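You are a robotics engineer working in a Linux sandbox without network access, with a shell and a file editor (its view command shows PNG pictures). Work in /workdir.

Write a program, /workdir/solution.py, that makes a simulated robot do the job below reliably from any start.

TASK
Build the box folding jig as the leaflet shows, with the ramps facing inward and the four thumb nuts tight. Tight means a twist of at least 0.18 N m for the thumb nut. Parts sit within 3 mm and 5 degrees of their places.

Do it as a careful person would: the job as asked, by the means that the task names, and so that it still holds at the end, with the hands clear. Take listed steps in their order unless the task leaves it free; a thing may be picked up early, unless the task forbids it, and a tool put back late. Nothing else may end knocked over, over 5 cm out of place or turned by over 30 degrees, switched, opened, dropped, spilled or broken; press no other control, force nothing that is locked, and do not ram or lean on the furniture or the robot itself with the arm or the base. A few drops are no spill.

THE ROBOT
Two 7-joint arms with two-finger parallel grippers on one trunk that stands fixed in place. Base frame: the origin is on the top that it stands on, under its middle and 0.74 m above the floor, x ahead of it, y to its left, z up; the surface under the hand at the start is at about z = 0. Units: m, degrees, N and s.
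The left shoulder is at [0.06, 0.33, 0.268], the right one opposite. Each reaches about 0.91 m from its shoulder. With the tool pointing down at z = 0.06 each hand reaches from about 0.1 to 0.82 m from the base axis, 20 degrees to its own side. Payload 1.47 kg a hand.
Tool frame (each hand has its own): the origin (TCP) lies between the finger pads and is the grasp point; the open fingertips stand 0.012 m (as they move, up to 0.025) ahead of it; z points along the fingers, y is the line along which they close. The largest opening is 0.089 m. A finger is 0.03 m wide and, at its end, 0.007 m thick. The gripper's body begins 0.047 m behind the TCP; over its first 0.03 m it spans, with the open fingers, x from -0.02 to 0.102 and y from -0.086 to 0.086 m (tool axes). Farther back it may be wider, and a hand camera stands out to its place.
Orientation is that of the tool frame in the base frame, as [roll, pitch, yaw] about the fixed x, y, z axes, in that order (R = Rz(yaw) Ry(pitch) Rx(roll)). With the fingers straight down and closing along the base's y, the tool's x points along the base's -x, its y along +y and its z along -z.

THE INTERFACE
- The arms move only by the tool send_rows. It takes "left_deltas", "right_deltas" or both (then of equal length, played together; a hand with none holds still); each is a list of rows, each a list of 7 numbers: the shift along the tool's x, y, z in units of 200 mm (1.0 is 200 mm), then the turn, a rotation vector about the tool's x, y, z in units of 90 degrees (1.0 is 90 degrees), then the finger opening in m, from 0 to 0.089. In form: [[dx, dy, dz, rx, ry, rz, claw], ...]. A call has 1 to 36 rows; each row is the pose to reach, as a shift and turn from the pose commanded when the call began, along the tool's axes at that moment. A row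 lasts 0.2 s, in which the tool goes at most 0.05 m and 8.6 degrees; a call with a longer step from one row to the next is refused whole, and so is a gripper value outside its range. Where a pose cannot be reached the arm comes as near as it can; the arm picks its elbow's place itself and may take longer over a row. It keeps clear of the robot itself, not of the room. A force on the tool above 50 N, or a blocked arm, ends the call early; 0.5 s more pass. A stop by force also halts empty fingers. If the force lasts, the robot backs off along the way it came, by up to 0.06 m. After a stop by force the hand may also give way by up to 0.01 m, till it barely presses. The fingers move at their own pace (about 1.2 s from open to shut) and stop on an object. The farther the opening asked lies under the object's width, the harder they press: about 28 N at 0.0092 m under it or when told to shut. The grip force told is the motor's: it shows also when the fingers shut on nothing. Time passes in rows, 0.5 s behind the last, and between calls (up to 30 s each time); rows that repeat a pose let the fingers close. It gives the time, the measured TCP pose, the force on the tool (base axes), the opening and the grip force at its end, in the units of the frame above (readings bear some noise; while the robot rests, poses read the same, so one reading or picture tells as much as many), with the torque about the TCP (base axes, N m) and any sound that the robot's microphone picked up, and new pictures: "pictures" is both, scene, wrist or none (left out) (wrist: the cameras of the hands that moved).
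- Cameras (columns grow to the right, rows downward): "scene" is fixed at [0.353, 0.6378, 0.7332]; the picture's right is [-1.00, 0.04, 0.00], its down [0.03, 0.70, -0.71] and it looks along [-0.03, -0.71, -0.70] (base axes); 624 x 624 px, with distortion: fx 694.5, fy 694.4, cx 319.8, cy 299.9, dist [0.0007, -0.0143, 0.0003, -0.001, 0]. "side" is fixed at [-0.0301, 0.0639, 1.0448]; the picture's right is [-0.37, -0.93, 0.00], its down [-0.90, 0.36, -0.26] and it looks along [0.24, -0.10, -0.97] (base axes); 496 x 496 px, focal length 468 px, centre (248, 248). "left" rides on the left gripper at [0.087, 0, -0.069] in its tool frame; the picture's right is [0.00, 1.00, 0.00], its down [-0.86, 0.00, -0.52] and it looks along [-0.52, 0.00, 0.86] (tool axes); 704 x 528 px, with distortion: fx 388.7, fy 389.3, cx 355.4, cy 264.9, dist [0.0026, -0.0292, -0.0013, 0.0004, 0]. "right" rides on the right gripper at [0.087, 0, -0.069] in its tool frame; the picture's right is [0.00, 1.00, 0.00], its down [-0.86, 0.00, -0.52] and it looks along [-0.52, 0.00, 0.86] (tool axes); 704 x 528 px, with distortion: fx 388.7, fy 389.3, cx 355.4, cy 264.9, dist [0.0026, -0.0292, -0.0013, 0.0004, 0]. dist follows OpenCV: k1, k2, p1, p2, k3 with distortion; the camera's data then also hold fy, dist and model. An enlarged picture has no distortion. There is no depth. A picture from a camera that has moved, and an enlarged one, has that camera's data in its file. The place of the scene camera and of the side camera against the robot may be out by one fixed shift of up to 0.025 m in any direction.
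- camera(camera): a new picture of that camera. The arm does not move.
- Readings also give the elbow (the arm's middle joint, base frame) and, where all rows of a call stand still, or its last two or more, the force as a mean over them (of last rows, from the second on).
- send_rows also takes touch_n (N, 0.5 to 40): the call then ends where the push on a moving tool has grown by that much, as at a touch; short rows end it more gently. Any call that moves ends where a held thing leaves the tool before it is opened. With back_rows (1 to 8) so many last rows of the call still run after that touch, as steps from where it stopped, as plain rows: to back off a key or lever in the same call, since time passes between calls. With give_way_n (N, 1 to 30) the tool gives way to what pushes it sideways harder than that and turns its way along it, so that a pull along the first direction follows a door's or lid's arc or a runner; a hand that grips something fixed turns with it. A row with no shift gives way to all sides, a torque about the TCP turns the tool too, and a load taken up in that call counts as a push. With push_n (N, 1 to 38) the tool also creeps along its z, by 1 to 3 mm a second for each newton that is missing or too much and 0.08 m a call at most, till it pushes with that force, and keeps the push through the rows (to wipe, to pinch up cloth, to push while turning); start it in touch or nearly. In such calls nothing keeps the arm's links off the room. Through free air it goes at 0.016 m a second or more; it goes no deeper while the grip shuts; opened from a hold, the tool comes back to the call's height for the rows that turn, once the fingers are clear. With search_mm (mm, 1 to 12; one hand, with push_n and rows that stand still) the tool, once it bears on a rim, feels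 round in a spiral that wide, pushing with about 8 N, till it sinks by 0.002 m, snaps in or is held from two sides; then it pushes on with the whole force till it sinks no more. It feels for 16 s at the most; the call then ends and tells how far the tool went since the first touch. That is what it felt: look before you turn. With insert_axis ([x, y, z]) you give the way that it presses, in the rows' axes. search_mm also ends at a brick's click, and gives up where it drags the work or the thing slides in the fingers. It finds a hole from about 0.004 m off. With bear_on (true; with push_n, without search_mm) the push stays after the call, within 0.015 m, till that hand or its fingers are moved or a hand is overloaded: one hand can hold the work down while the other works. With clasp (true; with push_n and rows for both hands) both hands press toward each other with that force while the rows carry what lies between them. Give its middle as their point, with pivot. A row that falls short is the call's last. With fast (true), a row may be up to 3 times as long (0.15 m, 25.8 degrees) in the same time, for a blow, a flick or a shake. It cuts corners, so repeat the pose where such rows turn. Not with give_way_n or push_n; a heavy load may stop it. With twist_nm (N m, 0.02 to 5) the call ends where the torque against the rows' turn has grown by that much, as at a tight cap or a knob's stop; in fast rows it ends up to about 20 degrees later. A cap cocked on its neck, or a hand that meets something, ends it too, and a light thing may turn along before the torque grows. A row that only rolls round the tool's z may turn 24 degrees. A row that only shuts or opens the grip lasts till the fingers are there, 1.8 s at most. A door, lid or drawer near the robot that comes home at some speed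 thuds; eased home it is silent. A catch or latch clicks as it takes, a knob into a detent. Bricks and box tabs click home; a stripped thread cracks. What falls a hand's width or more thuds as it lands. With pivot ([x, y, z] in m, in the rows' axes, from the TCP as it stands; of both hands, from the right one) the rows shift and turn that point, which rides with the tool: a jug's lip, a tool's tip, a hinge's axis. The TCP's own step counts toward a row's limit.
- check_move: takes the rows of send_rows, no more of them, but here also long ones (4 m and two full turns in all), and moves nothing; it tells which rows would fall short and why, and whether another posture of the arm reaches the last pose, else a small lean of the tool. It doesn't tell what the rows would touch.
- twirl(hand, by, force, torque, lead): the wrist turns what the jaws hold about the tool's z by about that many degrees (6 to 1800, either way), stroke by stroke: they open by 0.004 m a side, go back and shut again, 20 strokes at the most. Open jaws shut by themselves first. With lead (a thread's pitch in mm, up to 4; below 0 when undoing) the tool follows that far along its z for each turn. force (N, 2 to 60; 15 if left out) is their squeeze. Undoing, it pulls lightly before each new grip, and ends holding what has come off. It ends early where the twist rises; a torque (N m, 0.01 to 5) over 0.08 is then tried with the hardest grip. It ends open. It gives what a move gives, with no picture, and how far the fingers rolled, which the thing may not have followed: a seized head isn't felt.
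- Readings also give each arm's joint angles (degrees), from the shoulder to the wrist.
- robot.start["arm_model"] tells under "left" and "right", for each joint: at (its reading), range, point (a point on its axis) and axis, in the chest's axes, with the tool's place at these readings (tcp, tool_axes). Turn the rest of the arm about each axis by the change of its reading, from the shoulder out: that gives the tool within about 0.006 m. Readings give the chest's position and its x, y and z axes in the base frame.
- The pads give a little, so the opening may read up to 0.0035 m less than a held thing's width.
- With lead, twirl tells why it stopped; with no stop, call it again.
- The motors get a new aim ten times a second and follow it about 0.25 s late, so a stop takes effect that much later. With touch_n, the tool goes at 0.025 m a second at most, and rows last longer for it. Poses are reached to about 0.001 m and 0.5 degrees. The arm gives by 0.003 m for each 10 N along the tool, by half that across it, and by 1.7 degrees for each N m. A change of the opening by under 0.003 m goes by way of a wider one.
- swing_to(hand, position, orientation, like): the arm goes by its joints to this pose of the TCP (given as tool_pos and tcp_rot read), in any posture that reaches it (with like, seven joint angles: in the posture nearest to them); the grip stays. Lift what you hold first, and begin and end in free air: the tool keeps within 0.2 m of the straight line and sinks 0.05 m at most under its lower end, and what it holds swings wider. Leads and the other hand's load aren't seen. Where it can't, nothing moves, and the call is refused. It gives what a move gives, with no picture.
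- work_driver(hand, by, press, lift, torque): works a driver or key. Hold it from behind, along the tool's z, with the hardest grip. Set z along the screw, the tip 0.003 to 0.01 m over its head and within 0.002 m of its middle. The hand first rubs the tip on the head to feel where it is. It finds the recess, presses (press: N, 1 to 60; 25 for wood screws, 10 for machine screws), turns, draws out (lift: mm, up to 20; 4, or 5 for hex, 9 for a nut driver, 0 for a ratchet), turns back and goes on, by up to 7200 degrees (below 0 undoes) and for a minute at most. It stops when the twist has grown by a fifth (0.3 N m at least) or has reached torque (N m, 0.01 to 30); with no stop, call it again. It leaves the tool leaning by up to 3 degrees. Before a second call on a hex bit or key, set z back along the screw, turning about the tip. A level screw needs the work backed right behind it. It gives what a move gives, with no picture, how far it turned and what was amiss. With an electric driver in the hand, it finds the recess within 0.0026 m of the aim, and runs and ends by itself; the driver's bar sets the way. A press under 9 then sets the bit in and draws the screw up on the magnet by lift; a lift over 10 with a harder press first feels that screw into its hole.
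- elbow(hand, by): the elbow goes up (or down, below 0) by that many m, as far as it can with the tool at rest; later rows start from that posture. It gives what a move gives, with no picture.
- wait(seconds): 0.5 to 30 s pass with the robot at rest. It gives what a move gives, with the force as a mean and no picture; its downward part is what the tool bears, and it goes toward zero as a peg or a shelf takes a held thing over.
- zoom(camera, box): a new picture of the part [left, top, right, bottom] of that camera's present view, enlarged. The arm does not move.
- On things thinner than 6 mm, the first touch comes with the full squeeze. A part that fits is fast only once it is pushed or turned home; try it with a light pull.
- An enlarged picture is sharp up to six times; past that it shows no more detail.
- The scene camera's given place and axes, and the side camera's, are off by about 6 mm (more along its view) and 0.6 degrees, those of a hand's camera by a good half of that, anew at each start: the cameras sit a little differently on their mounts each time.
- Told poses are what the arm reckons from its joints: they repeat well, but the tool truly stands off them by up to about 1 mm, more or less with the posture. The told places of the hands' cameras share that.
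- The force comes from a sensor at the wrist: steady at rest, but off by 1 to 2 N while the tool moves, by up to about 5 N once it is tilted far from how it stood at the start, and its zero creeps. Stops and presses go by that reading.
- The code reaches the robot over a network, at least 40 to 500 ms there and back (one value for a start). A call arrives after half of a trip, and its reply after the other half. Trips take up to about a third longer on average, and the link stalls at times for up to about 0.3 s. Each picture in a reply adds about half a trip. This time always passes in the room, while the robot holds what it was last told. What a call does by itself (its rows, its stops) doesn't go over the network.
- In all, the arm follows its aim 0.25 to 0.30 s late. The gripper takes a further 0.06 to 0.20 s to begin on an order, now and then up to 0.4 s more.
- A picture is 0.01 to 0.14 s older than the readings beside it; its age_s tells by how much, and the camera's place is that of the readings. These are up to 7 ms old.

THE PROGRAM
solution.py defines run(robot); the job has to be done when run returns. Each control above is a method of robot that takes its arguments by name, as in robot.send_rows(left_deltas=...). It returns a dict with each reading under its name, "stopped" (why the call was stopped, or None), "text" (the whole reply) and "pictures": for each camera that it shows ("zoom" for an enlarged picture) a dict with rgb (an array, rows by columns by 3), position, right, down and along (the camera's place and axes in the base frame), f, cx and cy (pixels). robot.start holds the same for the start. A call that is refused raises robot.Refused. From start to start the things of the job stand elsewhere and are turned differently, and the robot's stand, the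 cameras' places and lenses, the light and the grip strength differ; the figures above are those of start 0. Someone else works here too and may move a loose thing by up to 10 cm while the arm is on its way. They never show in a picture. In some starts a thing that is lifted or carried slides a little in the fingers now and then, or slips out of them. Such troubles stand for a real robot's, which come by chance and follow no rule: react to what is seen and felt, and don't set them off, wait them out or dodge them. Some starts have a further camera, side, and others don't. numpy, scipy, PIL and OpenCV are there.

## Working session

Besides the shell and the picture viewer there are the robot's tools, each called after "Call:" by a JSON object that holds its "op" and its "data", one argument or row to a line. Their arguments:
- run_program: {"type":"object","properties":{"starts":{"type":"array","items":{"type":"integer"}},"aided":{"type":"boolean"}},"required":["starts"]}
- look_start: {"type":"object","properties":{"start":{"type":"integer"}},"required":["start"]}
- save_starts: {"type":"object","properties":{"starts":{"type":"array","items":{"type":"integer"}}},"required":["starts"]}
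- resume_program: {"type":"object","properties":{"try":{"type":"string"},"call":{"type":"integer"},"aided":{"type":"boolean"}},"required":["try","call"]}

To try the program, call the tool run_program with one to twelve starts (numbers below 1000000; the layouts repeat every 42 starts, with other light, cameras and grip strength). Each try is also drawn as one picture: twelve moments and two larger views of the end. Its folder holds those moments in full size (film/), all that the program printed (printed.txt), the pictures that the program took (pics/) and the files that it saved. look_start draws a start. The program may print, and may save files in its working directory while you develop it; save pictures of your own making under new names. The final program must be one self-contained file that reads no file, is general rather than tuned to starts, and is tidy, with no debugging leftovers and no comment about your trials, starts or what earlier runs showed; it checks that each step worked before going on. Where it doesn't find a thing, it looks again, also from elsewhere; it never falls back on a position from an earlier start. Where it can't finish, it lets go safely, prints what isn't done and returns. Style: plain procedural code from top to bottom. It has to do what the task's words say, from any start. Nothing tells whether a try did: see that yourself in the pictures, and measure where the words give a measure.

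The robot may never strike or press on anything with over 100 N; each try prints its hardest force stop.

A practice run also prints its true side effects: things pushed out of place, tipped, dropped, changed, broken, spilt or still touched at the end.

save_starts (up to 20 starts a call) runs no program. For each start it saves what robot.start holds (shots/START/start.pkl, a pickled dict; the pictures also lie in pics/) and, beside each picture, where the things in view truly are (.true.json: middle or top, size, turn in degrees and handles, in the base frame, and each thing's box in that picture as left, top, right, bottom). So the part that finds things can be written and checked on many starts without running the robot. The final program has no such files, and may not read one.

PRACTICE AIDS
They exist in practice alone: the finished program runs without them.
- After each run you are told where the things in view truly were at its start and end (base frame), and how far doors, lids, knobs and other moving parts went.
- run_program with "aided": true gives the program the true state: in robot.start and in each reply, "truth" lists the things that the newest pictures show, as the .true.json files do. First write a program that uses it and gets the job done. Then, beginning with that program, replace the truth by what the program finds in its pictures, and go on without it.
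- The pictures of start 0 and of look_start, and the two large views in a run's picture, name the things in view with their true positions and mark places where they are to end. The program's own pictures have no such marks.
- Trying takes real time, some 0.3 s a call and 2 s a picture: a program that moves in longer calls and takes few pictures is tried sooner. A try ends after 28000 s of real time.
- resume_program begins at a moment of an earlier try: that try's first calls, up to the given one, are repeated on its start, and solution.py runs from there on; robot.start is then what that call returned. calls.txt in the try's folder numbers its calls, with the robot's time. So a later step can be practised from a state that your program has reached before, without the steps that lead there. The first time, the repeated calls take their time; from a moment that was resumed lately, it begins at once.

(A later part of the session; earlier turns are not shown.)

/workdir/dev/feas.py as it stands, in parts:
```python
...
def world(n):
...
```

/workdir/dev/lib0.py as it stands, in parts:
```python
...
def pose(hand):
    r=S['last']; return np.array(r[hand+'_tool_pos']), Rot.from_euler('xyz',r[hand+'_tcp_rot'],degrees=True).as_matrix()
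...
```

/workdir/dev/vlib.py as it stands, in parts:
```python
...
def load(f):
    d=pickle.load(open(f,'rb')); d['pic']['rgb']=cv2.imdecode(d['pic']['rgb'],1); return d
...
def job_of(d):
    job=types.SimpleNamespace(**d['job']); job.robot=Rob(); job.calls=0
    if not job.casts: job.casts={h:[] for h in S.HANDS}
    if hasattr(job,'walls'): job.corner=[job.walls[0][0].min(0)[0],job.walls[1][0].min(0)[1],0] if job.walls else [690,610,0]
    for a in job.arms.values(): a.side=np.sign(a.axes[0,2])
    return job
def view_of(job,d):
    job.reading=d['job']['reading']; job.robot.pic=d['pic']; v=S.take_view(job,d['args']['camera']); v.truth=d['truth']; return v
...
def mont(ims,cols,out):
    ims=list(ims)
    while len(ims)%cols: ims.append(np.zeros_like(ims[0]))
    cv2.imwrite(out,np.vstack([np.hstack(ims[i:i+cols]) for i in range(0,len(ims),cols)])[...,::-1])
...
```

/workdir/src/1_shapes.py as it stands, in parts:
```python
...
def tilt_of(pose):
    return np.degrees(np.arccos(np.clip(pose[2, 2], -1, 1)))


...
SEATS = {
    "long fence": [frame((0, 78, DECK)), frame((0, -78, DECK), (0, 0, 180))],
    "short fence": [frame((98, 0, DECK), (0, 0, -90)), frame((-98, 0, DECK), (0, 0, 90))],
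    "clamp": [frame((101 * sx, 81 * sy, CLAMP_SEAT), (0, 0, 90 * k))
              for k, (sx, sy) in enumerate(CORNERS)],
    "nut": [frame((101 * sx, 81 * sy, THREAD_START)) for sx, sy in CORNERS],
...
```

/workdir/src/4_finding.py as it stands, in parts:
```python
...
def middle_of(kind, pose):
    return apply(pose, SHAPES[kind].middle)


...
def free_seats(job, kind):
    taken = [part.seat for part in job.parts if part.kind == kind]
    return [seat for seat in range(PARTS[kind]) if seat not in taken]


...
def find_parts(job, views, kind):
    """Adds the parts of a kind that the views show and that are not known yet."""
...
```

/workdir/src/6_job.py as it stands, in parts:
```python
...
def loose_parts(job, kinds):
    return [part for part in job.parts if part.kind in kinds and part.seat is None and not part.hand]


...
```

```bash
cd /workdir && cat src/4_finding.py && cat dev/vlib.py dev/feas.py /tmp/t2.py
```

```text
# ---------------------------------------------------------------- finding things

CELL = 6.0
TABLE = np.dstack(np.meshgrid(np.arange(-90, 930, CELL), np.arange(-1050, 900, CELL), indexing="ij"))
LEVEL = (20, 20, 0.05, 0.01, 0.01, 5)
LOOSE = (4, 4, 4, 9, 9, 9)


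def table_map(job, views, maps, height):
    """What the views' colour maps say about each cell of a level plane."""
    seen = np.array([sample(image, project(job, view, np.dstack([TABLE, np.full(TABLE.shape[:2], height)]))[0])
                     for view, image in zip(views, maps)])
    return seen.sum(0) / (np.abs(seen).sum(0) + 0.2)


def marks_of(kind):
    """Points of a large thing, and whether its own colour is expected there."""
    if kind == "leaflet":
        points = np.array(list(product(range(15, 305, 14), range(-203, 204, 14), [0])), float)
        drawings = np.array(DRAWINGS)
        inked = (np.linalg.norm((points[:, None, :2] - drawings[:, :2]) / drawings[:, 2:], axis=2) < 1).any(1)
        return apply(SHEET, points), inked
    size = SHAPES[kind].solids[0][0].max(0)
    points = np.array(list(product(*[np.arange(-half - 10, half + 11, 20) for half in size[:2]], size[2:])))
    on_paper = (np.abs(points[:, :2]) < (81, 61)).all(1) & (kind == "base")
    return points, (np.abs(points) <= size).all(1) & ~on_paper


def sweep(job, views, kind, yaws, count=1):
    """Poses of the base, the boards or the leaflet, tried at every place and turn on the table."""
    points, coloured = marks_of(kind)
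    weights = np.where(coloured, 0.5 / coloured.sum(), -0.5 / (~coloured).sum()).astype(np.float32)
    maps = [colour_map(job, view, kind) for view in views]
    layers = {height: np.pad(table_map(job, views, maps, height), 50) for height in set(points[:, 2])}
    rows, columns = TABLE.shape[:2]
    scores = np.zeros((len(yaws), rows, columns), np.float32)
    for score, yaw in zip(scores, yaws):
        cells = (apply(spin(yaw), points)[:, :2] / CELL).round().astype(int) + 50
        for (row, column), height, weight in zip(cells, points[:, 2], weights):
            score += weight * layers[height][row:row + rows, column:column + columns]
    poses = []
    for _ in range(count):
        turn, row, column = np.unravel_index(scores.argmax(), scores.shape)
        if scores.max() > 0.33:
            guess = frame((*TABLE[row, column], 0), (0, 0, yaws[turn]))
            poses.append(fit(job, views, kind, guess, LEVEL, reaches=(9, 7, 5, 4, 3, 2))[0])
            scores[:, np.linalg.norm(TABLE - TABLE[row, column], axis=2) < 170] = 0
    return poses


def find_walls(job, views):
    """The walls ahead and to the left begin where their green meets the table."""
    green = table_map(job, views, [colour_map(job, view, "wall") for view in views], 0)
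    for axis, stretch in ((0, np.abs(TABLE[..., 1]) < 600), (1, np.abs(TABLE[..., 0] - 350) < 300)):
        beyond = np.cumsum(((green + 0.3 * np.abs(green)) * stretch).sum(1 - axis)[::-1])
        if beyond.max() > 60:
            job.corner[axis] = TABLE[-1, -1, axis] - CELL * beyond.argmax() - 8


def resting(kind, roll):
    """A part rolled about its x, lying on the plane z = 0 with its middle over the origin."""
    pose = frame(turn=(roll, 0, 0))
    return frame(-np.r_[middle_of(kind, pose)[:2], apply(pose, SHAPES[kind].corners)[:, 2].min()]) @ pose


def middle_of(kind, pose):
    return apply(pose, SHAPES[kind].middle)


def slabs(job):
    return job.boards + placed(SHAPES["base"].solids[:1], raised(job.base, 1.3))


def ground_at(job, points):
    """Height of the table, a board or the base under points."""
    heights = [corners[:, 2].max() * ((np.asarray(points)[..., :2] @ planes[:, :2].T + planes[:, 2:] @ (4, 1)).max(-1) < 0)
               for corners, planes in slabs(job)]
    return np.max(heights, axis=0)


def lying_poses(job, kind, point):
    """The ways in which a part may lie flat at a point."""
    rolls = {"clamp": (0, -90), "nut": (0, 90, 180)}.get(kind, (0, 90, -90, 180))
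    place = frame((point[0], point[1], ground_at(job, point)))
    return [place @ spin(yaw) @ resting(kind, roll) for roll in rolls
            for yaw in range(0, 1 if kind == "nut" and roll != 90 else 360, 10)]


def tipped_poses(job, kind, pose):
    """A part that lies across the rim of a board or of the base may have tipped over it."""
    points, poses = apply(pose, SHAPES[kind].edges[:, :3]), []
    for corners, planes in slabs(job):
        sides, top = planes[np.abs(planes[:, 2]) < 0.5], corners[:, 2].max()
        outside = points @ sides[:, :3].T + sides[:, 3]
        if outside.max(1).min() < 2 and outside.max() > top:
            *outward, offset = sides[outside.max(0).argmax()]
            rim = frame(np.multiply(outward, -offset) + (0, 0, top))
            level = raised(pose, top - points[:, 2].min())
            poses.append(level)
            for back in (0, 3, 6) if kind == "nut" else (2,):
                angle = np.degrees(np.arcsin(top / max(outside.max() - back, 1.35 * top)))
                tip = frame(turn=angle * np.cross((0, 0, 1), outward))
                poses.append(rim @ tip @ inverse(rim) @ frame(np.multiply(outward, -back)) @ level)
    return poses


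def levelled(job, kind, pose):
    """A part that seems to lie almost flat on even ground does lie flat."""
    axis = np.abs(pose[2, :3]).argmax()
    lean = np.degrees(np.cross(pose[:3, axis] * np.sign(pose[2, axis]), (0, 0, 1)))
    middle = middle_of(kind, pose)
    flat = frame(middle, lean) @ frame(-middle) @ pose
    points = apply(flat, SHAPES[kind].edges[:, :3])
    sunk = ground_at(job, points).max() - points[:, 2].min()
    sway = np.abs(points - apply(pose, SHAPES[kind].edges[:, :3])).max()
    return raised(flat, sunk) if abs(sunk) < 4 and sway < 2 else pose


def on_level(job, view, pixel, height):
    eye, ray = camera_of(job, view)[:3, 3], sight_lines(job, view, pixel)
    return eye + ray * (height - eye[2]) / min(ray[2], -0.05)


def slide_to_colour(job, view, image, kind, pose, leeway):
    """Shifts a part sideways, by up to the leeway, to where it covers most of its colour."""
    shadow = paint(job, view, placed(SHAPES[kind].solids, pose))
    if not shadow.any():
        return -np.inf, pose
    middle = middle_of(kind, pose)
    pixel, depth = project(job, view, middle)
    reach = int(leeway * view.focal[0] / max(depth, 80))
    left, top, width, height = cv2.boundingRect(shadow)
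    shadow = np.pad(shadow[top:top + height, left:left + width], 3)
    window = cv2.warpAffine(image, np.array([(1.0, 0, reach + 3 - left), (0, 1, reach + 3 - top)]),
                            (width + 2 * reach + 6, height + 2 * reach + 6), flags=cv2.INTER_NEAREST)
    scores = cv2.matchTemplate(window, (1.3 * shadow - 0.3 * grown(shadow, 3)).astype(np.float32), cv2.TM_CCORR)
    _, score, _, spot = cv2.minMaxLoc(scores)
    shift = on_level(job, view, pixel + spot - reach, middle[2]) - on_level(job, view, pixel, middle[2])
    return score, frame(shift) @ pose


def colour_shares(job, views, maps, kind, pose):
    """Means of the colour maps inside a part's outline and just around it."""
    inside, around = [], []
    for view, image in zip(views, maps):
        shadow = paint(job, view, placed(SHAPES[kind].solids, pose))
        inside.append(image[grown(shadow, -1) > 0])
        around.append(image[grown(shadow, 6) > grown(shadow, 2)])
    return [values.sum() / (np.abs(values).sum() + 40) for values in map(np.concatenate, (inside, around))]


def in_sight(job, view, point):
    pixel, depth = project(job, view, point)
    return (depth > 40 and sample(view.clear, pixel[None, None]).all()
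            and not hidden(camera_of(job, view)[:3, 3], point[None], view.fingers + job.leaflet + TRUNK)[0])


def screens_for(job, views, point, without=None):
    """The known things that may stand between the views and what lies near a point."""
    lines = np.array([np.linspace(camera_of(job, view)[:3, 3], point, 20) for view in views]).reshape(1, -1, 3)
    return [body for body in obstacles(job, without)
            if body[0][:, 2].max() > BOARD_TOP + 1 and gap_to([body], lines, 80)[0] < 0]


def lookalikes(job, part):
    """The things that show a part's colour without being that part."""
    return job.leaflet + [body for other in job.parts if other.kind == part.kind and other is not part
                          for body in placed(SHAPES[other.kind].solids, pose_of(job, other))]


def locate(job, views, part, guesses, leeway, slack=LOOSE, axes=np.eye(4)):
    """The pose near one of the guesses that fits the views best, and from 0 to 1 how well."""
    kind = part.kind
    screens = screens_for(job, views, middle_of(kind, guesses[0]), part)
    maps = [colour_map(job, view, kind, [] if part.hand else lookalikes(job, part)) for view in views]
    slid = sorted((slide_to_colour(job, views[0], maps[0], kind, guess, leeway) for guess in guesses),
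                  key=lambda result: -result[0])
    starts, results, spacing = [], [], 4 if part.hand else 22
    for score, start in slid:
        if len(starts) < 7 and score >= 0.6 * slid[0][0] and all(apart(start, other)[1] > spacing for other in starts):
            starts.append(start)
    if not part.hand and part.seat is None:
        starts += [slide_to_colour(job, views[0], maps[0], kind, tipped, 8)[1]
                   for start in starts[:5] for tipped in tipped_poses(job, kind, start)]
    for start in guesses[:1] + starts:
        pose, support = fit(job, views, kind, start, slack, screens, (12, 9, 7) * bool(part.hand) + (5, 4, 3, 2, 2), axes)
        inside, around = colour_shares(job, views, maps, kind, pose)
        surprise = 0.02 * bool(results) + 0.05 * (kind != "nut" and tilt_of(pose) > 150)
        faint_boss = 0.06 * (kind == "nut" and (inverse(pose) @ camera_of(job, views[0]))[2, 3] < 0)
        results.append((pose, 0.6 * support + 0.3 * inside - 0.1 * around - surprise + faint_boss))
    return max(results, key=lambda result: result[1])


def coloured_spots(job, view, kind):
    """Places where a view shows a patch of a part's colour, of about its size, that nothing known explains."""
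    known = [body for part in job.parts for body in placed(SHAPES[part.kind].solids, pose_of(job, part))]
    unexplained = (colour_map(job, view, kind) > 0.2) & (grown(paint(job, view, known + job.leaflet), 3) == 0)
    _, _, stats, centres = cv2.connectedComponentsWithStats(grown(grown(unexplained, -2), 2))
    spots, size = [], np.ptp(SHAPES[kind].corners, axis=0)
    for pixels, centre in zip(stats[1:, 4], centres[1:]):
        spot = on_level(job, view, centre, size[2] / 2 + 5)
        spot = on_level(job, view, centre, size[2] / 2 + ground_at(job, spot))
        share = pixels * (project(job, view, spot)[1] / view.focal[0]) ** 2 / (size[0] * size[1])
        if 0.25 < share < 5 and (TABLE[0, 0] < spot[:2]).all() and (spot[:2] < TABLE[-1, -1]).all():
            spots.append((min(share, 1) - np.linalg.norm(centre - view.centre) / 600, spot, view))
    return spots


def free_seats(job, kind):
    taken = [part.seat for part in job.parts if part.kind == kind]
    return [seat for seat in range(PARTS[kind]) if seat not in taken]


def seat_poses(job, kind):
    return [job.base @ SEATS[kind][seat] for seat in free_seats(job, kind)]


def sits_in(job, kind, pose, seat):
    """Whether a pose is that of a seat; a nut may have any turn and be anywhere on its thread."""
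    step = difference(job.base @ SEATS[kind][seat], pose)
    if kind == "nut":
        return np.linalg.norm(step[:2]) < 9 and -THREAD_LENGTH - 9 < step[2] < 4.5 and tilt_of(pose) < 15
    return np.linalg.norm(step[:3]) < 3 and np.linalg.norm(step[3:]) < 4.5


def forget(job, part):
    job.last_seen, job.just_lost = middle_of(part.kind, pose_of(job, part)), True
    job.parts = [other for other in job.parts if other is not part]


def overlap(job, first, second):
    """Whether two parts claim the same space."""
    points = apply(pose_of(job, first), (SHAPES[first.kind].edges[:, :3] + SHAPES[first.kind].middle) / 2)
    return gap_to(placed(SHAPES[second.kind].solids, pose_of(job, second)), points[None])[0] < -2


def find_parts(job, views, kind):
    """Adds the parts of a kind that the views show and that are not known yet."""
    tried = []
    for _ in range(3 * PARTS[kind] + 4):
        spots = [entry for view in views for entry in coloured_spots(job, view, kind)
                 if sum(np.linalg.norm(entry[1] - spot) < 25 and 1 + (seen is view) for spot, seen in tried) < 2]
        if not spots:
            break
        _, spot, view = max(spots, key=lambda entry: entry[0])
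        tried.append((spot, view))
        part = SimpleNamespace(kind=kind, hand=None, seat=None, tight=False, misses=0, skew=0, skews=0)
        part.views = [view] + [other for other in views if other is not view and in_sight(job, other, spot)][:3]
        seats = [seat for seat in seat_poses(job, kind) if np.linalg.norm(middle_of(kind, seat) - spot) < 60]
        pose, part.quality = locate(job, part.views, part, seats + lying_poses(job, kind, spot), 35)
        part.seat = next((seat for seat in free_seats(job, kind) if sits_in(job, kind, pose, seat)), None)
        part.pose = levelled(job, kind, pose) if part.seat is None else SEATS[kind][part.seat]
        ground = [colour_map(job, seen, "ground", screens_for(job, [seen], spot)) for seen in part.views]
        rivals = [other for other in job.parts if overlap(job, part, other)]
        plausible = ground_at(job, spot) > DECK or colour_shares(job, part.views, ground, kind, pose)[1] > 0.5
        if (part.quality > 0.42 and plausible
                and all(other.seat is None and other.quality < part.quality for other in rivals)):
            job.parts = [other for other in job.parts if all(other is not rival for rival in rivals)] + [part]
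import sys,pickle,glob,json,time,types,cv2,numpy as np
np.set_printoptions(precision=2,suppress=True,linewidth=200)
S=types.ModuleType('S'); exec(compile(''.join(open(f).read() for f in sorted(glob.glob('/workdir/src/*.py'))),'ALL','exec'),S.__dict__)
KIND={'jig base':'base','long fence':'long fence','short fence':'short fence','corner clamp':'clamp','thumb nut':'nut','jig leaflet':'leaflet','clamp board':'board','fence board':'board'}
def load(f):
    d=pickle.load(open(f,'rb')); d['pic']['rgb']=cv2.imdecode(d['pic']['rgb'],1); return d
class Rob:
    def camera(s,camera): return {'pictures':{camera:s.pic}}
def job_of(d):
    job=types.SimpleNamespace(**d['job']); job.robot=Rob(); job.calls=0
    if not job.casts: job.casts={h:[] for h in S.HANDS}
    if hasattr(job,'walls'): job.corner=[job.walls[0][0].min(0)[0],job.walls[1][0].min(0)[1],0] if job.walls else [690,610,0]
    for a in job.arms.values(): a.side=np.sign(a.axes[0,2])
    return job
def view_of(job,d):
    job.reading=d['job']['reading']; job.robot.pic=d['pic']; v=S.take_view(job,d['args']['camera']); v.truth=d['truth']; return v
def run_views(folder):
    ds=[load(f) for f in sorted(glob.glob(folder+'/v*.pkl'))]; job=job_of(ds[0]); vs=[view_of(job,d) for d in ds]
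    T={}
    for d in ds:
        for t in d['truth'] or []: T[t['name'],tuple(t.get('centre',()))]=t
    return job,vs,[t for t in T.values() if t['name'] in KIND]
def tpose(t):
    k=KIND[t['name']]; P=S.frame(np.array(t['centre'])*1000,(0,0,t['yaw']))
    return P@S.frame(-S.SHAPES[k].middle)
def draw(job,v,things,scale=1,screens=[]):
    im=cv2.resize(v.rgb.clip(0,255).astype(np.uint8),None,fx=scale,fy=scale,interpolation=cv2.INTER_CUBIC if scale>1 else cv2.INTER_AREA)
    for k,P in things:
        e=S.visible_edges(job,v,k,P,screens)
        if len(e):
            for u in (S.project(job,v,S.apply(P,e[:,:3]))[0]+.5)*scale-.5: cv2.circle(im,(int(u[0]*16),int(u[1]*16)),10,(0,255,0),-1,cv2.LINE_AA,4)
    return im
def mont(ims,cols,out):
    ims=list(ims)
    while len(ims)%cols: ims.append(np.zeros_like(ims[0]))
    cv2.imwrite(out,np.vstack([np.hstack(ims[i:i+cols]) for i in range(0,len(ims),cols)])[...,::-1])
def shot_views(n):
    r=Rob(); r.start=pickle.load(open(f'/workdir/shots/{n}/start.pkl','rb')); job=S.begin(r); vs=[]; T={}
    for h in S.HANDS: r.pic=r.start['pictures'][h]; vs.append(S.take_view(job,h))
    for f in glob.glob(f'/workdir/shots/{n}/pics/*.true.json'):
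        for t in json.load(open(f))['things']: T[t['name'],tuple(t.get('centre',()))]=t
    return job,vs,[t for t in T.values() if t['name'] in KIND]
_tp=tpose
def tpose(t):
    if t['name']=='jig leaflet': return S.frame([t['centre'][0]*1000,t['centre'][1]*1000,0],(0,0,t['yaw']+90))@S.frame((-99.3,0,0))
    return _tp(t)@S.spin(90*('board' in t['name']))
import sys; sys.path.insert(0,'/workdir/dev'); from vlib import *
def world(n):
    r=Rob(); r.start=pickle.load(open(f'/workdir/shots/{n}/start.pkl','rb')); job=S.begin(r); T={}
    for f in glob.glob(f'/workdir/shots/{n}/pics/*.true.json'):
        for t in json.load(open(f))['things']:
            if t['name'] in KIND: T[t['name'],tuple(t['centre'])]=t
    T=list(T.values()); job.corner=[692 if n in(13,17,34,35) else 742,670,0]
    for t in T:
        k=KIND[t['name']]
        if k=='base': job.base=tpose(t)
        if k=='leaflet': job.leaflet=S.placed(S.SHAPES[k].solids,tpose(t))
        if k=='board': job.boards+=S.placed(S.SHAPES[k].solids,tpose(t))
    for t in T:
        k=KIND[t['name']]
        if k in S.PARTS:
            P=tpose(t); c=np.array(t['centre'])*1000
            if t['tilt']>80: P=S.frame(c,(0,0,t['yaw']))@S.frame(turn=(90,0,0))@S.frame(-S.SHAPES[k].middle)
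            if t['tilt']%90>1:
                c2=S.tipped_poses(job,k,P)
                if c2: P=min(c2,key=lambda Q:abs(S.tilt_of(Q)-t['tilt']))
            else: P=S.levelled(job,k,P)
            job.parts.append(types.SimpleNamespace(kind=k,pose=P,hand=None,seat=None,tight=False,misses=0,quality=.8,views=[],tilt=t['tilt']))
    for h in S.HANDS: job.reading[h+'_joint angles']=S.PARK_POSTURE
    return job
if __name__=='__main__':
  for n in eval(sys.argv[1]):
    job=world(n); t0=time.time(); out=[]
    for k in S.PARTS:
        todo=S.loose_parts(job,[k])
        for p in todo+todo:
            if p.seat is not None: continue
            w=S.best_pick(job,p,S.seat_poses(job,k)); m=S.middle_of(k,p.pose).round().astype(int)
            if w is None: out.append('NOPICK %s %s t%d'%(k,m,p.tilt)); continue
            put=S.ways(job,w.hand,p,S.seat_poses(job,k),[w.grip],(7,)); note=''
            if not put:
                put=sorted(sum((S.ways(job,h,p,S.seat_poses(job,k),S.GRIPS[k],(7,)) for h in S.HANDS),[]),key=lambda w:w.cost); note='indirect' if put else 'NOSEAT %s'%S.seat_poses(job,k)[0][:2,3].round()
            if w.cost>11 or note: out.append('%s %s t%d %s c%.0f g%.0f %s'%(k[:2],m[:2],p.tilt,w.hand[0],w.cost,w.grip.cost,note))
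            p.seat=S.free_seats(job,k)[put[0].index if put else 0]; p.pose=S.SEATS[k][p.seat]
    print(n,len(job.parts),'%.0fs'%(time.time()-t0),'; '.join(out),flush=True)
import sys; sys.path.insert(0,'/workdir/dev'); from feas import *
for n in eval(sys.argv[1]):
  job=world(n)
  for k in S.PARTS:
    for p in job.parts:
        if p.kind==k and np.linalg.norm(np.array([(60,-330),(60,330)])-p.pose[:2,3],axis=1).min()<150:
            t=time.time(); w=S.best_pick(job,p,S.seat_poses(job,k))
            print(n,k,p.pose[:3,3].round(),'%.0fs'%(time.time()-t),end=' ')
            if w is None: print('NOPICK'); continue
            Ts=[S.frame(w.up*r)@w.tool for r in (0,20,40,70)]
            print(w.hand,'c%.1f'%w.cost,'z',w.tool[:3,2].round(1),'up',w.up.round(1),w.opening,w.posture.round(),S.gap_to(S.TRUNK[:9],S.spread(Ts,S.finger_points(w.opening))).round(),S.gap_to(S.TRUNK[:9],S.spread(Ts,S.HAND_BALLS[:,:3]),S.HAND_BALLS[:,3]).round())
    for q in job.parts:
        if q.kind==k: q.seat=S.free_seats(job,q.kind)[0]; q.pose=S.SEATS[q.kind][q.seat]
```

```bash
cd /workdir && sed -n 250,345p runs/027_start49/log.txt | cut -c1-200 | grep -v "fit base" | head -80; ls runs/027_start49/v*.pkl | tail -8; grep -h "REFUSED" runs/027_*/log.txt | cut -c1-260
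```

```text
  < locate cl seat q0.81 [ 0.7 -0.1  1.2  0.2 -0.6  0.3]
> pick_up cl[ 160.8 -204.8    6. ] y-25 t0 right cost 9.4 grip 0.0
#162 send_ r t=342.5 [285.5, -518.5, 368.9] [-179.9, -0.2, -60.8] F [-0.1, 0.7, -0.3] Tz 0.0 w 64.7   [516]
#163 swing r t=345.9 [512.1, -192.6, 403.0] [-109.5, 11.9, -47.3] F [0.7, 0.6, -0.4] Tz 0.03 w 64.7 q [42, -37, -27, 143, 70, 20, 9] off 1  [518]
#164 swing r t=347.9 [414.1, -112.6, 225.7] [-135.4, 28.0, -65.7] F [0.3, 0.1, -0.1] Tz 0.03 w 64.7 q [86, -38, -42, 153, 102, -16, 5] off 1  [519]
#165 swing r t=349.9 [173.8, -200.6, 95.5] [-179.9, 0.0, -70.3] F [-0.3, 0.8, -0.5] Tz 0.01 w 64.7 q [129, -41, -57, 162, 136, -52, 1] off 2  [520]
#166 camera right [0.9/521]
  < locate cl loose q0.84 [ 0.   0.3  0.7  0.2  0.  -0.1]
  < look_again cl[ 160.8 -204.5    6. ] y-25 t0
#167 send_ r t=352.9 [174.0, -200.4, 95.5] [-180.0, 0.0, -70.3] F [-0.2, 0.4, -0.3] Tz 0.01 w 64.7   [523]
#168 send_ r t=356.7 [174.1, -200.5, 24.9] [-180.0, 0.0, -70.3] F [-0.3, 0.3, 0.1] Tz 0.01 w 64.7   [526]
#169 send_ r t=359.0 [174.1, -200.1, 25.1] [-180.0, 0.0, -70.3] F [-0.2, 0.6, -0.4] Tz 0.01 w 0.0   [527]
#170 send_ r t=361.0 [174.2, -200.0, 25.2] [180.0, 0.0, -70.4] F [-0.1, 0.5, -0.7] Tz 0.0 w 64.5   [528]
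#171 send_ r t=362.9 [174.0, -200.6, 95.7] [180.0, 0.0, -70.4] F [-0.3, 0.5, -0.1] Tz 0.0 w 64.5   [530]
#172 camera right [1.1/531]
  < locate cl loose q-0.19 [-0.1 -0.2  0.1 -0.  -0.5 -0.1]
  < locate cl loose q0.86 [ -2.4  -5.3   0.5  -0.6   0.3 -19.5]
  < look_again GONE
  < pick_up FAILED
> pick_up cl[ 505.6 -139.8   14.3] y-21 t14 left cost 28.9 grip 3.0
#173 send_ l t=367.6 [424.4, 225.7, 139.1] [-179.8, -0.3, -45.7] F [0.3, -0.5, -0.9] Tz 0.01 w 39.5   [539]
#174 swing l t=370.1 [432.3, -115.3, 206.6] [175.4, 13.2, -20.7] F [0.1, -0.6, -0.6] Tz -0.03 w 39.5 q [43, 31, 5, 77, 8, 82, 25] off 2  [541]
#175 swing l t=371.5 [503.5, -115.1, 107.3] [175.3, 13.3, -20.6] F [0.7, -0.6, 0.0] Tz -0.02 w 39.5 q [39, 48, 4, 65, 6, 77, 20] off 2  [542]
#176 camera left [1.2/543]
  < locate cl loose q0.86 [ 0.9  0.2  1.7  0.2 -0.9  0. ]
  < look_again cl[ 505.9 -139.9   14. ] y-21 t14
#177 send_ l t=374.7 [502.9, -114.7, 106.0] [174.9, 12.9, -20.7] F [0.5, -0.7, -0.4] Tz -0.03 w 39.5   [548]
#178 send_ l t=378.6 [501.3, -120.8, 36.5] [174.9, 12.9, -20.7] F [0.4, -0.8, -0.8] Tz -0.03 w 39.5   [550]
#179 send_ l t=380.4 [501.4, -120.8, 36.7] [174.9, 12.8, -20.7] F [0.6, -0.5, -0.6] Tz -0.02 w 23.9   [551]
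#180 send_ l t=382.3 [503.1, -114.7, 106.3] [175.3, 12.6, -20.7] F [0.4, -0.6, -1.0] Tz -0.03 w 23.9   [553]
#181 camera left [1.2/554]
  < hold q0.83 [ 0.6  1.  -0.9] 0.9
> put_aside cl[ 508.2 -135.4   84.5] y-21 t14 in l
#182 swing r t=385.3 [243.7, -200.9, 115.9] [179.9, 0.1, -70.4] F [-0.8, 0.5, 0.1] Tz 0.0 w 64.5 q [127, -43, -68, 151, 132, -59, -14] off 1  [557]
#183 swing r t=387.2 [490.4, -184.3, 266.8] [-127.5, 19.2, -67.0] F [0.0, 0.5, -0.7] Tz -0.03 w 64.5 q [85, -42, -51, 145, 99, -22, -10] off 0  [559]
#184 swing r t=389.1 [542.9, -273.9, 460.7] [-102.9, -5.4, -52.1] F [-0.1, 0.2, 0.2] Tz -0.02 w 64.5 q [43, -40, -34, 138, 66, 15, -7] off 0  [560]
#185 swing r t=391.8 [284.7, -518.8, 368.9] [-179.7, 0.0, -40.2] F [-0.6, 0.1, -0.4] Tz 0.0 w 64.5 q [-40, -35, 0, 125, 0, 90, 0] off 0  [562]
#186 swing l t=393.6 [398.9, -97.2, 104.3] [-179.6, -0.7, -45.2] F [0.4, -1.0, -1.4] Tz 0.01 w 23.9 q [49, 22, 3, 109, -2, 48, 8] off 2  [564]
#187 camera left [1.0/565]
  < hold q0.83 [1.  0.1 0.1] 0.2
#188 send_ l t=399.1 [399.4, -96.8, 33.8] [-179.8, -0.8, -45.2] F [-0.3, 0.4, 2.7] Tz -0.01 w 23.9   [570]
#189 send_ l t=400.6 [399.7, -96.0, 33.4] [-179.6, -0.4, -45.1] F [1.4, -0.3, 1.5] Tz 0.01 w 30.7   [571]
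#190 send_ l t=402.5 [398.2, -96.5, 102.3] [-179.6, -0.6, -45.2] F [0.6, -0.9, -1.0] Tz 0.0 w 31.2   [573]
> pick_up cl[ 400.7 -120.7   13.9] y-45 t0 left cost 1.5 grip 0.0
#191 send_ l t=405.9 [398.2, -96.6, 102.2] [-179.6, -0.6, -45.2] F [0.2, -0.9, -0.9] Tz 0.01 w 64.0   [576]
#192 swing l t=407.8 [414.4, -120.8, 102.3] [-180.0, -0.1, -90.0] F [0.4, -0.8, -1.3] Tz 0.02 w 64.0 q [52, 28, 0, 102, 0, 51, -38] off 2  [578]
#193 camera left [1.1/579]
  < locate cl loose q0.80 [-0.6 -0.8  1.1 -0.2  0.3 -0.3]
  < look_again cl[ 399.7 -120.8   14. ] y-45 t0
#194 send_ l t=411.3 [413.5, -120.8, 103.3] [180.0, -0.2, -90.3] F [0.8, -0.8, -0.9] Tz 0.01 w 64.0   [586]
#195 send_ l t=415.2 [414.0, -121.0, 32.7] [180.0, -0.1, -90.3] F [0.2, -0.6, -1.0] Tz 0.01 w 64.0   [588]
#196 send_ l t=417.0 [414.0, -121.1, 33.0] [-179.9, -0.2, -90.3] F [0.3, -0.8, -0.9] Tz 0.02 w 48.4   [589]
#197 send_ l t=418.9 [413.7, -120.8, 103.5] [180.0, -0.2, -90.3] F [0.5, -1.0, -1.6] Tz 0.01 w 48.4   [591]
#198 camera left [1.1/592]
  < hold q0.84 [0.3 1.2 0.4] 1.5
> fit_in_place cl[ 398.8 -121.1   84.3] y-44 t0 in l
#199 swing l t=422.0 [423.9, 33.0, 139.9] [179.8, -0.5, -136.5] F [0.4, -0.6, -1.3] Tz 0.01 w 48.4 q [40, 6, 0, 124, 1, 49, -98] off 2  [594]
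#200 camera left [1.5/596]
  < hold q0.80 [ 0.7 -1.6 -0.4] 0.5
#201 send_ l t=424.5 [422.8, 34.4, 110.9] [-179.7, -0.3, -136.4] F [0.4, -0.3, -1.4] Tz 0.01 w 48.4   [598]
#202 camera left [1.0/600]
  < hold q0.83 [-0.3 -0.  -0.6] 0.1
#203 send_ l t=429.5 [423.2, 33.3, 68.9] [-179.7, -0.3, -136.4] F [0.0, -0.6, -0.5] Tz 0.02 w 48.4  !["stopped in row 16 (left hand): the force on the tool changed by as much as was asked; the command
  < sink_onto ok [ 0.4 -0.5  0.4]
#204 camera left [1.2/605]
  < hold q0.76 [0.4 0.3 0.1] 0.3
#205 send_ l t=432.1 [423.3, 33.3, 68.8] [-179.7, -0.3, -136.4] F [0.2, -0.6, -1.0] Tz 0.01 w 55.6   [608]
#206 send_ l t=433.9 [422.9, 33.3, 138.6] [-179.6, -0.3, -136.4] F [0.3, -1.1, -1.1] Tz 0.0 w 55.6   [609]
#207 camera left [1.0/610]
  < locate cl seat q0.82 [ 0.7 -0.   1.1  0.6 -0.3 -0. ]
> search SEARCH ('clamp', 3)
#208 swing r t=437.9 [237.8, -279.6, 326.3] [-168.7, -2.1, 91.5] F [-0.9, 0.5, -0.2] Tz 0.02 w 64.5 q [16, -49, -3, 138, 2, 101, -78] off 1  [613]
#209 REFUSED swing_to [  74.  -242.4  278.8] [  69.  -63.   -4.  151.    5.  112. -157.] it found no way there; nothing moved
  < travel NOTRAVEL right [  69.  -63.   -4.  151.    5.  112. -157.]
#210 swing r t=440.6 [73.8, -185.2, 273.2] [-180.0, -11.0, 90.1] F [-0.5, 0.1, -0.3] Tz -0.01 w 64.5 q [81, -86, 0, 162, 2, 94, -9] off 1  [615]
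#211 send_ r t=442.3 [74.0, -185.2, 273.0] [-179.9, -11.0, 90.1] F [-0.5, 0.1, -0.3] Tz -0.02 w 88.9   [615]
#212 camera right [1.1/616]
#213 swing r t=445.1 [155.4, -242.9, 267.3] [179.9, -6.1, -0.1] F [-0.6, 0.4, 0.4] Tz -0.02 w 88.9 q [45, -82, 3, 160, -2, 98, 46] off 2  [619]
#214 camera right [2.0/621]
  < locate cl loose q0.86 [ -2.6  -9.2   0.4  -0.6  -0.  -19.5]
runs/027_start49/v0200.pkl
runs/027_start49/v0202.pkl
runs/027_start49/v0204.pkl
runs/027_start49/v0207.pkl
runs/027_start49/v0212.pkl
runs/027_start49/v0214.pkl
runs/027_start49/v0216.pkl
runs/027_start49/v0218.pkl
#204 REFUSED swing_to [477.  158.8 349.8] [ 75.   4. -23. 114.  70.  11.  53.] it found no way there; nothing moved
#209 REFUSED swing_to [  74.  -242.4  278.8] [  69.  -63.   -4.  151.    5.  112. -157.] it found no way there; nothing moved
#202 REFUSED swing_to [ 540.5 -189.1  333.3] [ 58. -26. -30. 144.  73.  -8. -58.] it found no way there; nothing moved
#223 REFUSED swing_to [ 469.  -327.   236.1] [ 74. -39. -47. 150.  98. -40. -69.] it found no way there; nothing moved
#144 REFUSED swing_to [ 482.7 -499.   291.3] [-66. -37.  36. 156. -62.  -7. 135.] it found no way there; nothing moved
#171 REFUSED swing_to [ 469.1 -376.2  245.4] [ 27. -40. -30. 163.  66.  -1. -10.] it found no way there; nothing moved
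#284 REFUSED swing_to [ 533.  -244.9  301.9] [ 51. -29. -32. 149.  65.  -5. -21.] it found no way there; nothing moved
#89 REFUSED swing_to [ 239.4 -114.1  330.8] [ 99. -31. -26. 147.  69.   5.  13.] it found no way there; nothing moved
#187 REFUSED swing_to [ 478.5 -131.2  269.7] [ 67. -30. -34. 153.  66.  -4. -11.] it found no way there; nothing moved
```

```bash
cd /workdir && cat > /tmp/a.py <<'E'
import sys; sys.path.insert(0,'/workdir/dev'); from vlib import *
fs=['runs/027_start59/v0345.pkl','runs/027_start59/v0348.pkl']+sorted(glob.glob('runs/027_start49/v*.pkl'))[-2:]
mont([load(f)['pic']['rgb'] for f in fs],2,'/tmp/a.png')
E
python3 /tmp/a.py
```

```text
(no output)
```

View /tmp/a.png

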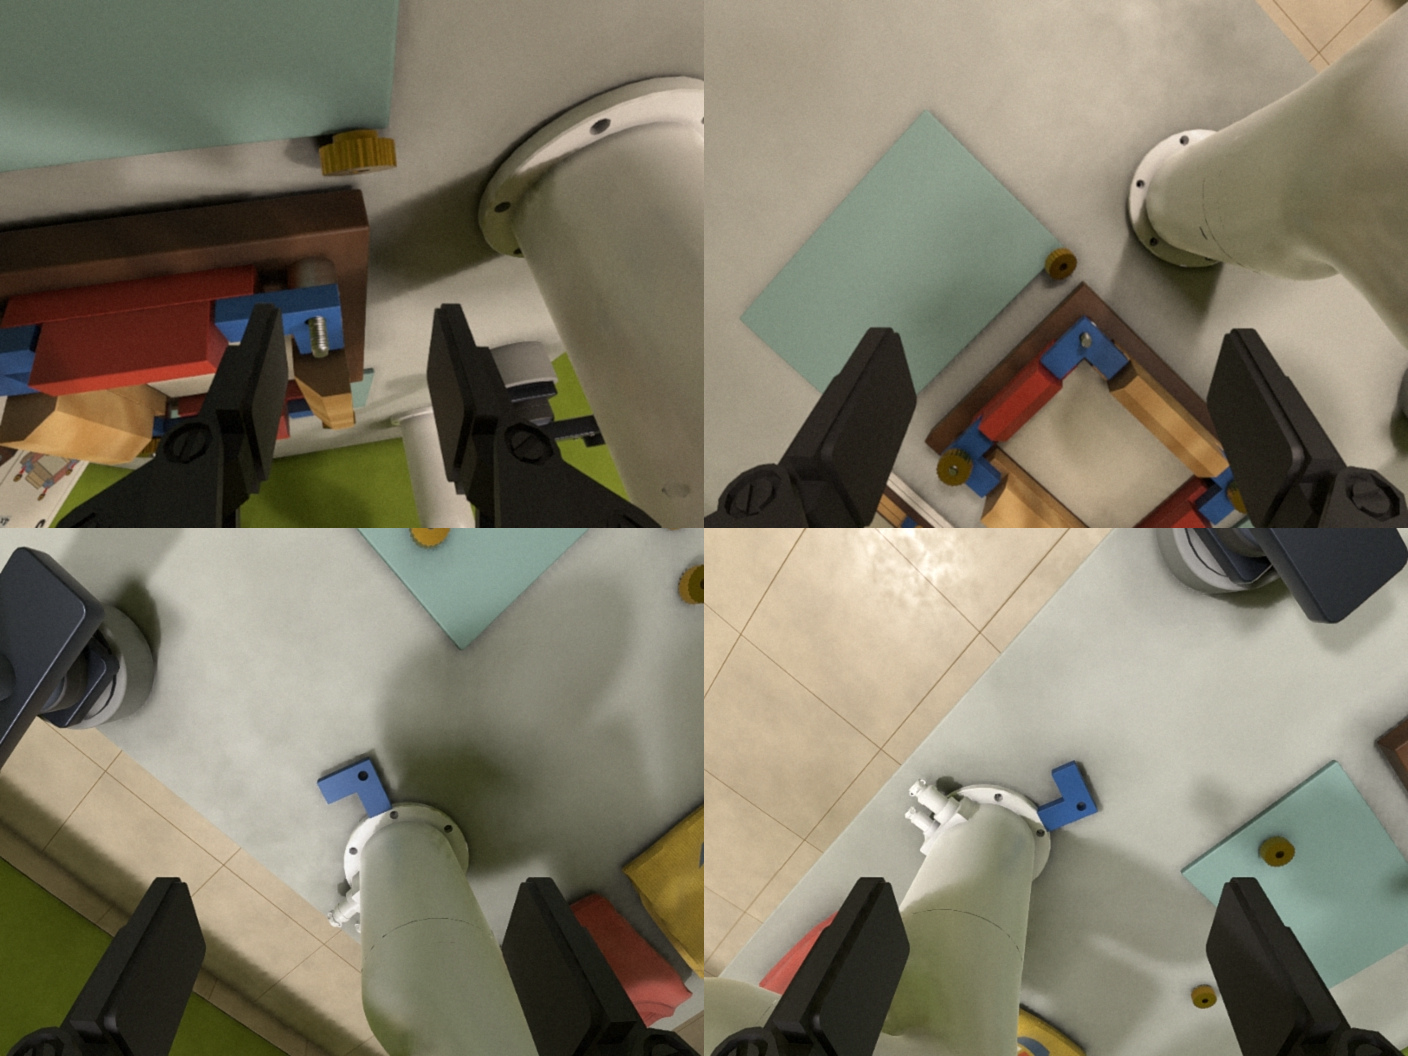

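```bash
cd /workdir && cat > /tmp/b.py <<'E'
import sys; sys.path.insert(0,'/workdir/dev'); from feas import *
job=world(17)
for k in ('long fence','short fence','clamp'):
    for q in job.parts:
        if q.kind==k: q.seat=S.free_seats(job,q.kind)[0]; q.pose=S.SEATS[q.kind][q.seat]
for p in job.parts:
    if p.kind=='nut': print(S.middle_of('nut',p.pose),p.tilt,S.tilt_of(p.pose),p.pose[:3,2])
ds=[load(f'runs/027_start59/v{n:04d}.pkl') for n in (345,348,350,352,354)]
job=job_of(ds[-1]); vs=[view_of(job,d) for d in ds]
S.find_parts(job,vs[3:],'nut'); p=S.loose_parts(job,['nut'])[0]; print(S.middle_of('nut',p.pose),S.tilt_of(p.pose),p.pose[:3,2],p.quality)
for q in job.parts: q.views=[]
job.robot=None
pickle.dump(job,open('/tmp/j59.pkl','wb'))
ds=[load(f'runs/027_start49/v{n:04d}.pkl') for n in (216,218)]
job=job_of(ds[-1]); vs=[view_of(job,d) for d in ds]
S.find_parts(job,vs,'clamp'); p=S.loose_parts(job,['clamp'])[0]; print(S.middle_of('clamp',p.pose),S.tilt_of(p.pose),p.quality)
for q in job.parts: q.views=[]
job.robot=None
pickle.dump(job,open('/tmp/j49.pkl','wb'))
E
python3 /tmp/b.py; grep -h -B14 "look_again GONE" runs/02[127]_*/log.txt | grep -E "> pick_up|look_again (lo|sh|cl|nu)" | cut -c1-70 | head -40
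```

```text
[ 247. -401.   15.] 0 0.0 [0. 0. 1.]
[ 545. -477.    7.] 0 0.0 [0. 0. 1.]
[ 380. -598.    7.] 0 0.0 [0. 0. 1.]
[ 192. -379.   12.] 39 0.0 [0. 0. 1.]
[ 191.1  -378.38   13.02] 39.93406538919117 [-0.01  0.64  0.77] 0.8213291962077008
[  73.21 -242.58    6.  ] 0.000983024239194875 0.8270691824289756
> pick_up cl[ 402.1 -546.2   14. ] y164 t0 right cost 1.8 grip 0.0
  < look_again cl[ 402.2 -546.2   14. ] y164 t0
> pick_up cl[ 444.6 -225.    14. ] y-15 t0 right cost 1.4 grip 0.0
  < look_again cl[ 444. -225.   14.] y-15 t0
> pick_up lo[317.1 301.1  34. ] y-92 t0 left cost 1.4 grip 0.0
> pick_up sh[379.3 106.5  30. ] y-92 t0 left cost 1.5 grip 0.0
> pick_up nu[369.8 -59.8  15. ] y0 t0 left cost 0.4 grip 0.0
  < look_again nu[369.2 -60.2  15. ] y0 t0
> pick_up sh[257.6 305.7  30. ] y-100 t0 right cost 4.7 grip 0.0
  < look_again cl[ 160.8 -204.5    6. ] y-25 t0
> pick_up lo[415.6  42.2  34. ] y-92 t0 left cost 0.6 grip 0.0
  < look_again lo[416.   42.6  34. ] y-93 t0
> pick_up nu[ 290.4 -459.2    7. ] y-0 t0 right cost 1.6 grip 0.0
  < look_again nu[ 290.3 -459.     7. ] y0 t0
  < look_again cl[ 317.1 -302.4    6. ] y-77 t0
> pick_up cl[ 488.  -280.4    6. ] y125 t0 right cost 1.2 grip 0.0
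  < look_again cl[ 487.8 -280.3    6. ] y125 t0
> pick_up sh[520.5  98.9  28.6] y-146 t7 left cost 1.6 grip 0.0
```

```bash
cd /workdir && cat > /tmp/c.py <<'E'
import json,glob
for n in range(42):
    T={}
    for f in glob.glob(f'/workdir/shots/{n}/pics/*.true.json'):
        for t in json.load(open(f))['things']: T[t['name'],tuple(t.get('centre',()))]=t
    names=[k[0] for k in T]
    cnt=[sum(x==m for x in names) for m in ('long fence','short fence','corner clamp','thumb nut','clamp board','fence board','jig leaflet')]
    s=[(t['tilt'],[int(1000*c) for c in t['centre']]) for t in T.values() if t['name']=='thumb nut' and t['tilt']>1]
    if s or cnt!=[2,2,4,4,1,1,1]: print(n,cnt if cnt!=[2,2,4,4,1,1,1] else '',s)
E
python3 /tmp/c.py; grep -h -A6 "> pick_up nu.* t[1-9]" runs/027_start{93,68}/log.txt | cut -c1-120 | grep -v "swing\|send"; grep -h "< survey" runs/027_start{59,93,68}/log.txt | grep -oE "nu\[[^;]*"; cat dev/ed.py; sed -n 100,188p src/3_seeing.py
```

```text
4 [2, 2, 4, 4, 0, 1, 1] [(41, [348, -521, 12])]
6  [(30, [225, -325, 10])]
9  [(37, [266, -322, 11])]
10  [(13, [413, -25, 9])]
11 [2, 2, 4, 4, 0, 1, 1] []
13 [2, 2, 4, 4, 0, 1, 1] []
14  [(13, [331, -225, 9])]
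17 [2, 2, 4, 4, 0, 1, 1] [(39, [192, -379, 12])]
19 [2, 2, 4, 4, 0, 0, 1] []
26  [(43, [511, -415, 12])]
30 [2, 2, 4, 4, 0, 1, 1] []
31 [2, 2, 4, 4, 0, 1, 1] []
34 [2, 2, 4, 4, 0, 1, 1] []
35 [2, 2, 4, 4, 0, 1, 1] []
38  [(29, [287, -225, 10])]
> pick_up nu[ 266.  -322.    11.7] y0 t34 right cost 7.1 grip 1.5
#248 camera right [1.4/916]
  < locate nu loose q0.89 [ 0.8 -0.1  2.3  2.  -1.   0. ]
  < look_again nu[ 266.1 -322.    11.9] y1 t38
--
> pick_up nu[ 510.4 -416.    12.2] y0 t42 right cost 8.2 grip 3.0
#301 camera right [0.9/1283]
  < locate nu loose q0.87 [-1.   1.8  1.6  2.8  0.4  0. ]
  < look_again nu[ 510.9 -416.3   11.6] y0 t43
nu[ 246.4 -401.1   15. ] y-0 t0 q0.76
nu[ 543.9 -477.     7. ] y-0 t0 q0.78
nu[ 190.9 -377.6   12. ] y-0 t9 q0.64
nu[ 378.2 -596.4    7. ] y0 t0 q0.74
nu[ 463.5 -155.2   15. ] y0 t0 q0.84
nu[ 266.  -322.    11.7] y0 t34 q0.81
nu[ 435.5 -207.5   15. ] y0 t0 q0.79
nu[ 127.7 -174.4    7. ] y-0 t0 q0.79
nu[ 305.7 -274.6   15. ] y0 t0 q0.82
nu[ 465.9 -237.    15. ] y0 t0 q0.81
nu[ 571.5 -421.5    7. ] y-0 t0 q0.80
nu[ 510.4 -416.    12.2] y0 t42 q0.76
import glob
def sub(old,new,count=1):
    hits=[(f,open(f).read()) for f in sorted(glob.glob('/workdir/src/*.py'))]; hits=[(f,s) for f,s in hits if old in s]
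    n=sum(s.count(old) for f,s in hits)
    assert n==count,(n,old)
    for f,s in hits: open(f,'w').write(s.replace(old,new))
def fn(name,new):
    for f in sorted(glob.glob('/workdir/src/*.py')):
        s=open(f).read(); a=s.find('\ndef %s('%name)
        if a>=0:
            b=s.find('\n\n\n',a+1); b=len(s)-1 if b<0 else b
            new=new.strip('\n')
            open(f,'w').write(s[:a+1]+new+s[b:] if new else s[:a-2]+s[b:]); return
    raise KeyError(name)
        glare = view.rgb[..., 1] > 0.9 * np.percentile(view.rgb[::3, ::3, 1], 99.9)
        share[glare] = np.where(tones[glare, 1] > 0.17, 1, 0.5)
    return (2 * share - 1) * (known & (view.rgb[..., 2] < 240)) * np.clip(3 * (tones[..., 2] + 2.1), 0, 1)


def hidden(eye, points, solids):
    """Which points lie behind or inside the solids, seen from the eye."""
    rays, covered = points - eye, np.zeros(len(points), bool)
    for _, planes in solids:
        height, slope = planes[:, :3] @ eye + planes[:, 3] + 0.15, rays @ planes[:, :3].T
        crossing = -height / np.where(np.abs(slope) < 1e-9, 1e-9, slope)
        covered |= np.where(slope < 0, crossing, 0).max(1, initial=0) < np.where(slope < 0, 1, crossing).min(1, initial=1)
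    return covered


def visible_edges(job, view, kind, pose, screens):
    """Points and directions of a shape's edges that a view shows, in the shape's own frame."""
    model, eye = SHAPES[kind], camera_of(job, view)[:3, 3]
    own_eye, edges = apply(inverse(pose), eye), [model.edges]
    for x, y, radius, foot, top in model.posts:
        bearing = np.arctan2(own_eye[1] - y, own_eye[0] - x)
        opening = np.arccos(min(1, radius / np.hypot(own_eye[0] - x, own_eye[1] - y)))
        for angle in (bearing - opening, bearing + opening):
            rim = (x + radius * np.cos(angle), y + radius * np.sin(angle))
            edges.append(edge((*rim, foot), (*rim, top), step=1))
    edges = np.vstack(edges)
    edges = edges[np.abs((unit(edges[:, :3] - own_eye) * edges[:, 3:]).sum(1)) < 0.97]
    points = apply(pose, edges[:, :3])
    pixels, depths = project(job, view, points)
    around = pixels[:, None] + 4 * np.array(CORNERS)
    shown = (depths > 30) & sample(view.clear, around).all(1)
    return edges[shown][~hidden(eye, points[shown], placed(model.solids, pose) + view.fingers + screens)]


def measure_edges(job, view, edges, pose, reach):
    """For each edge point: pixels to the nearest clear edge in the picture, its strength, and the
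    direction in space in which a shift moves the point across the edge (in pixels for each mm)."""
    camera, points = camera_of(job, view), apply(pose, edges[:, :3])
    pixels, depths = project(job, view, points)
    along = unit(project(job, view, points + edges[:, 3:] @ pose[:3, :3].T)[0] - pixels)
    across = along[:, ::-1] * [1, -1]
    offsets = np.arange(-reach - 1.25, reach + 1.3, 0.5)
    line = pixels[:, None] + offsets[:, None] * across[:, None]
    profile = sum(sample(view.rgb, line + side * along[:, None]) for side in (-1.2, 0, 1.2)) / 3
    change = profile[:, 3:] - profile[:, :-3]
    slope = np.linalg.norm(2 * change - change.mean(2, keepdims=True), axis=2)
    slope /= profile.mean((1, 2))[:, None] + 60
    before, here, after = slope[:, :-2], slope[:, 1:-1], slope[:, 2:]
    places = offsets[1:-4] + 0.75 + 0.25 * (after - before) / np.maximum(2 * here - before - after, 1e-6)
    strength = np.where((here > before) & (here >= after), here ** 2 / (here ** 2 + 0.1 ** 2), 0)
    best = np.arange(len(edges)), (strength / (1 + (places / reach) ** 2)).argmax(1)
    normals = np.c_[across * view.focal, -(across * (pixels - view.centre)).sum(1)] / depths[:, None]
    return np.clip(places[best], -reach, reach), strength[best], normals @ camera[:3, :3].T


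def levers_about(pose, points, normals):
    """How edge points move across their edges with a shift and turn in the axes of a pose."""
    normals = normals @ pose[:3, :3]
    return np.c_[normals, np.radians(np.cross(apply(inverse(pose), points), normals))]


def fit(job, views, kind, guess, slack, screens=(), reaches=(5, 4, 3, 2, 2), axes=np.eye(4), mount_slack=1e-6):
    """Moves a shape, within the slack along the axes, till its edges lie on those in the views.
    Returns the pose and the share of its edges that were found. Can fit the cameras' mounts too."""
    model, pose, support = SHAPES[kind], guess, 0.0
    middle = frame(model.middle)
    middle[:3, :3] = guess[:3, :3].T @ axes[:3, :3]
    stiffness = 1 / np.r_[slack, np.resize(mount_slack, 12)] ** 2
    for reach in reaches:
        pull = np.r_[difference(pose @ middle, guess @ middle), np.zeros(12)] * stiffness
        matrix, found = np.diag(stiffness), [np.zeros(5)]
        for view in views:
            edges = visible_edges(job, view, kind, pose, list(screens))
            if len(edges):
                misses, strength, normals = measure_edges(job, view, edges, pose, reach)
                points, levers = apply(pose, edges[:, :3]), np.zeros((len(edges), 3, 6))
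                levers[:, 0] = levers_about(pose @ middle, points, normals)
                levers[:, 1 + HANDS.index(view.hand)] = -levers_about(camera_of(job, view), points, normals)
                levers = levers.reshape(-1, 18)
                scatter = 0.3 * reach + model.roughness * np.linalg.norm(normals, axis=1)
                agreement = strength / (1 + (misses / (1.5 * scatter)) ** 2) ** 2
                weighted = levers.T * agreement * strength / (3 * scatter ** 2)
                matrix, pull = matrix + weighted @ levers, pull + weighted @ misses
                found.append(agreement)
        steps = [frame(*step) for step in np.linalg.solve(matrix, pull).reshape(3, 2, 3)]
        pose, support = pose @ middle @ steps[0] @ inverse(middle), np.concatenate(found).mean()
        for hand, step in zip(HANDS, steps[1:]):
            job.mounts[hand] = job.mounts[hand] @ step
    return pose, support
```

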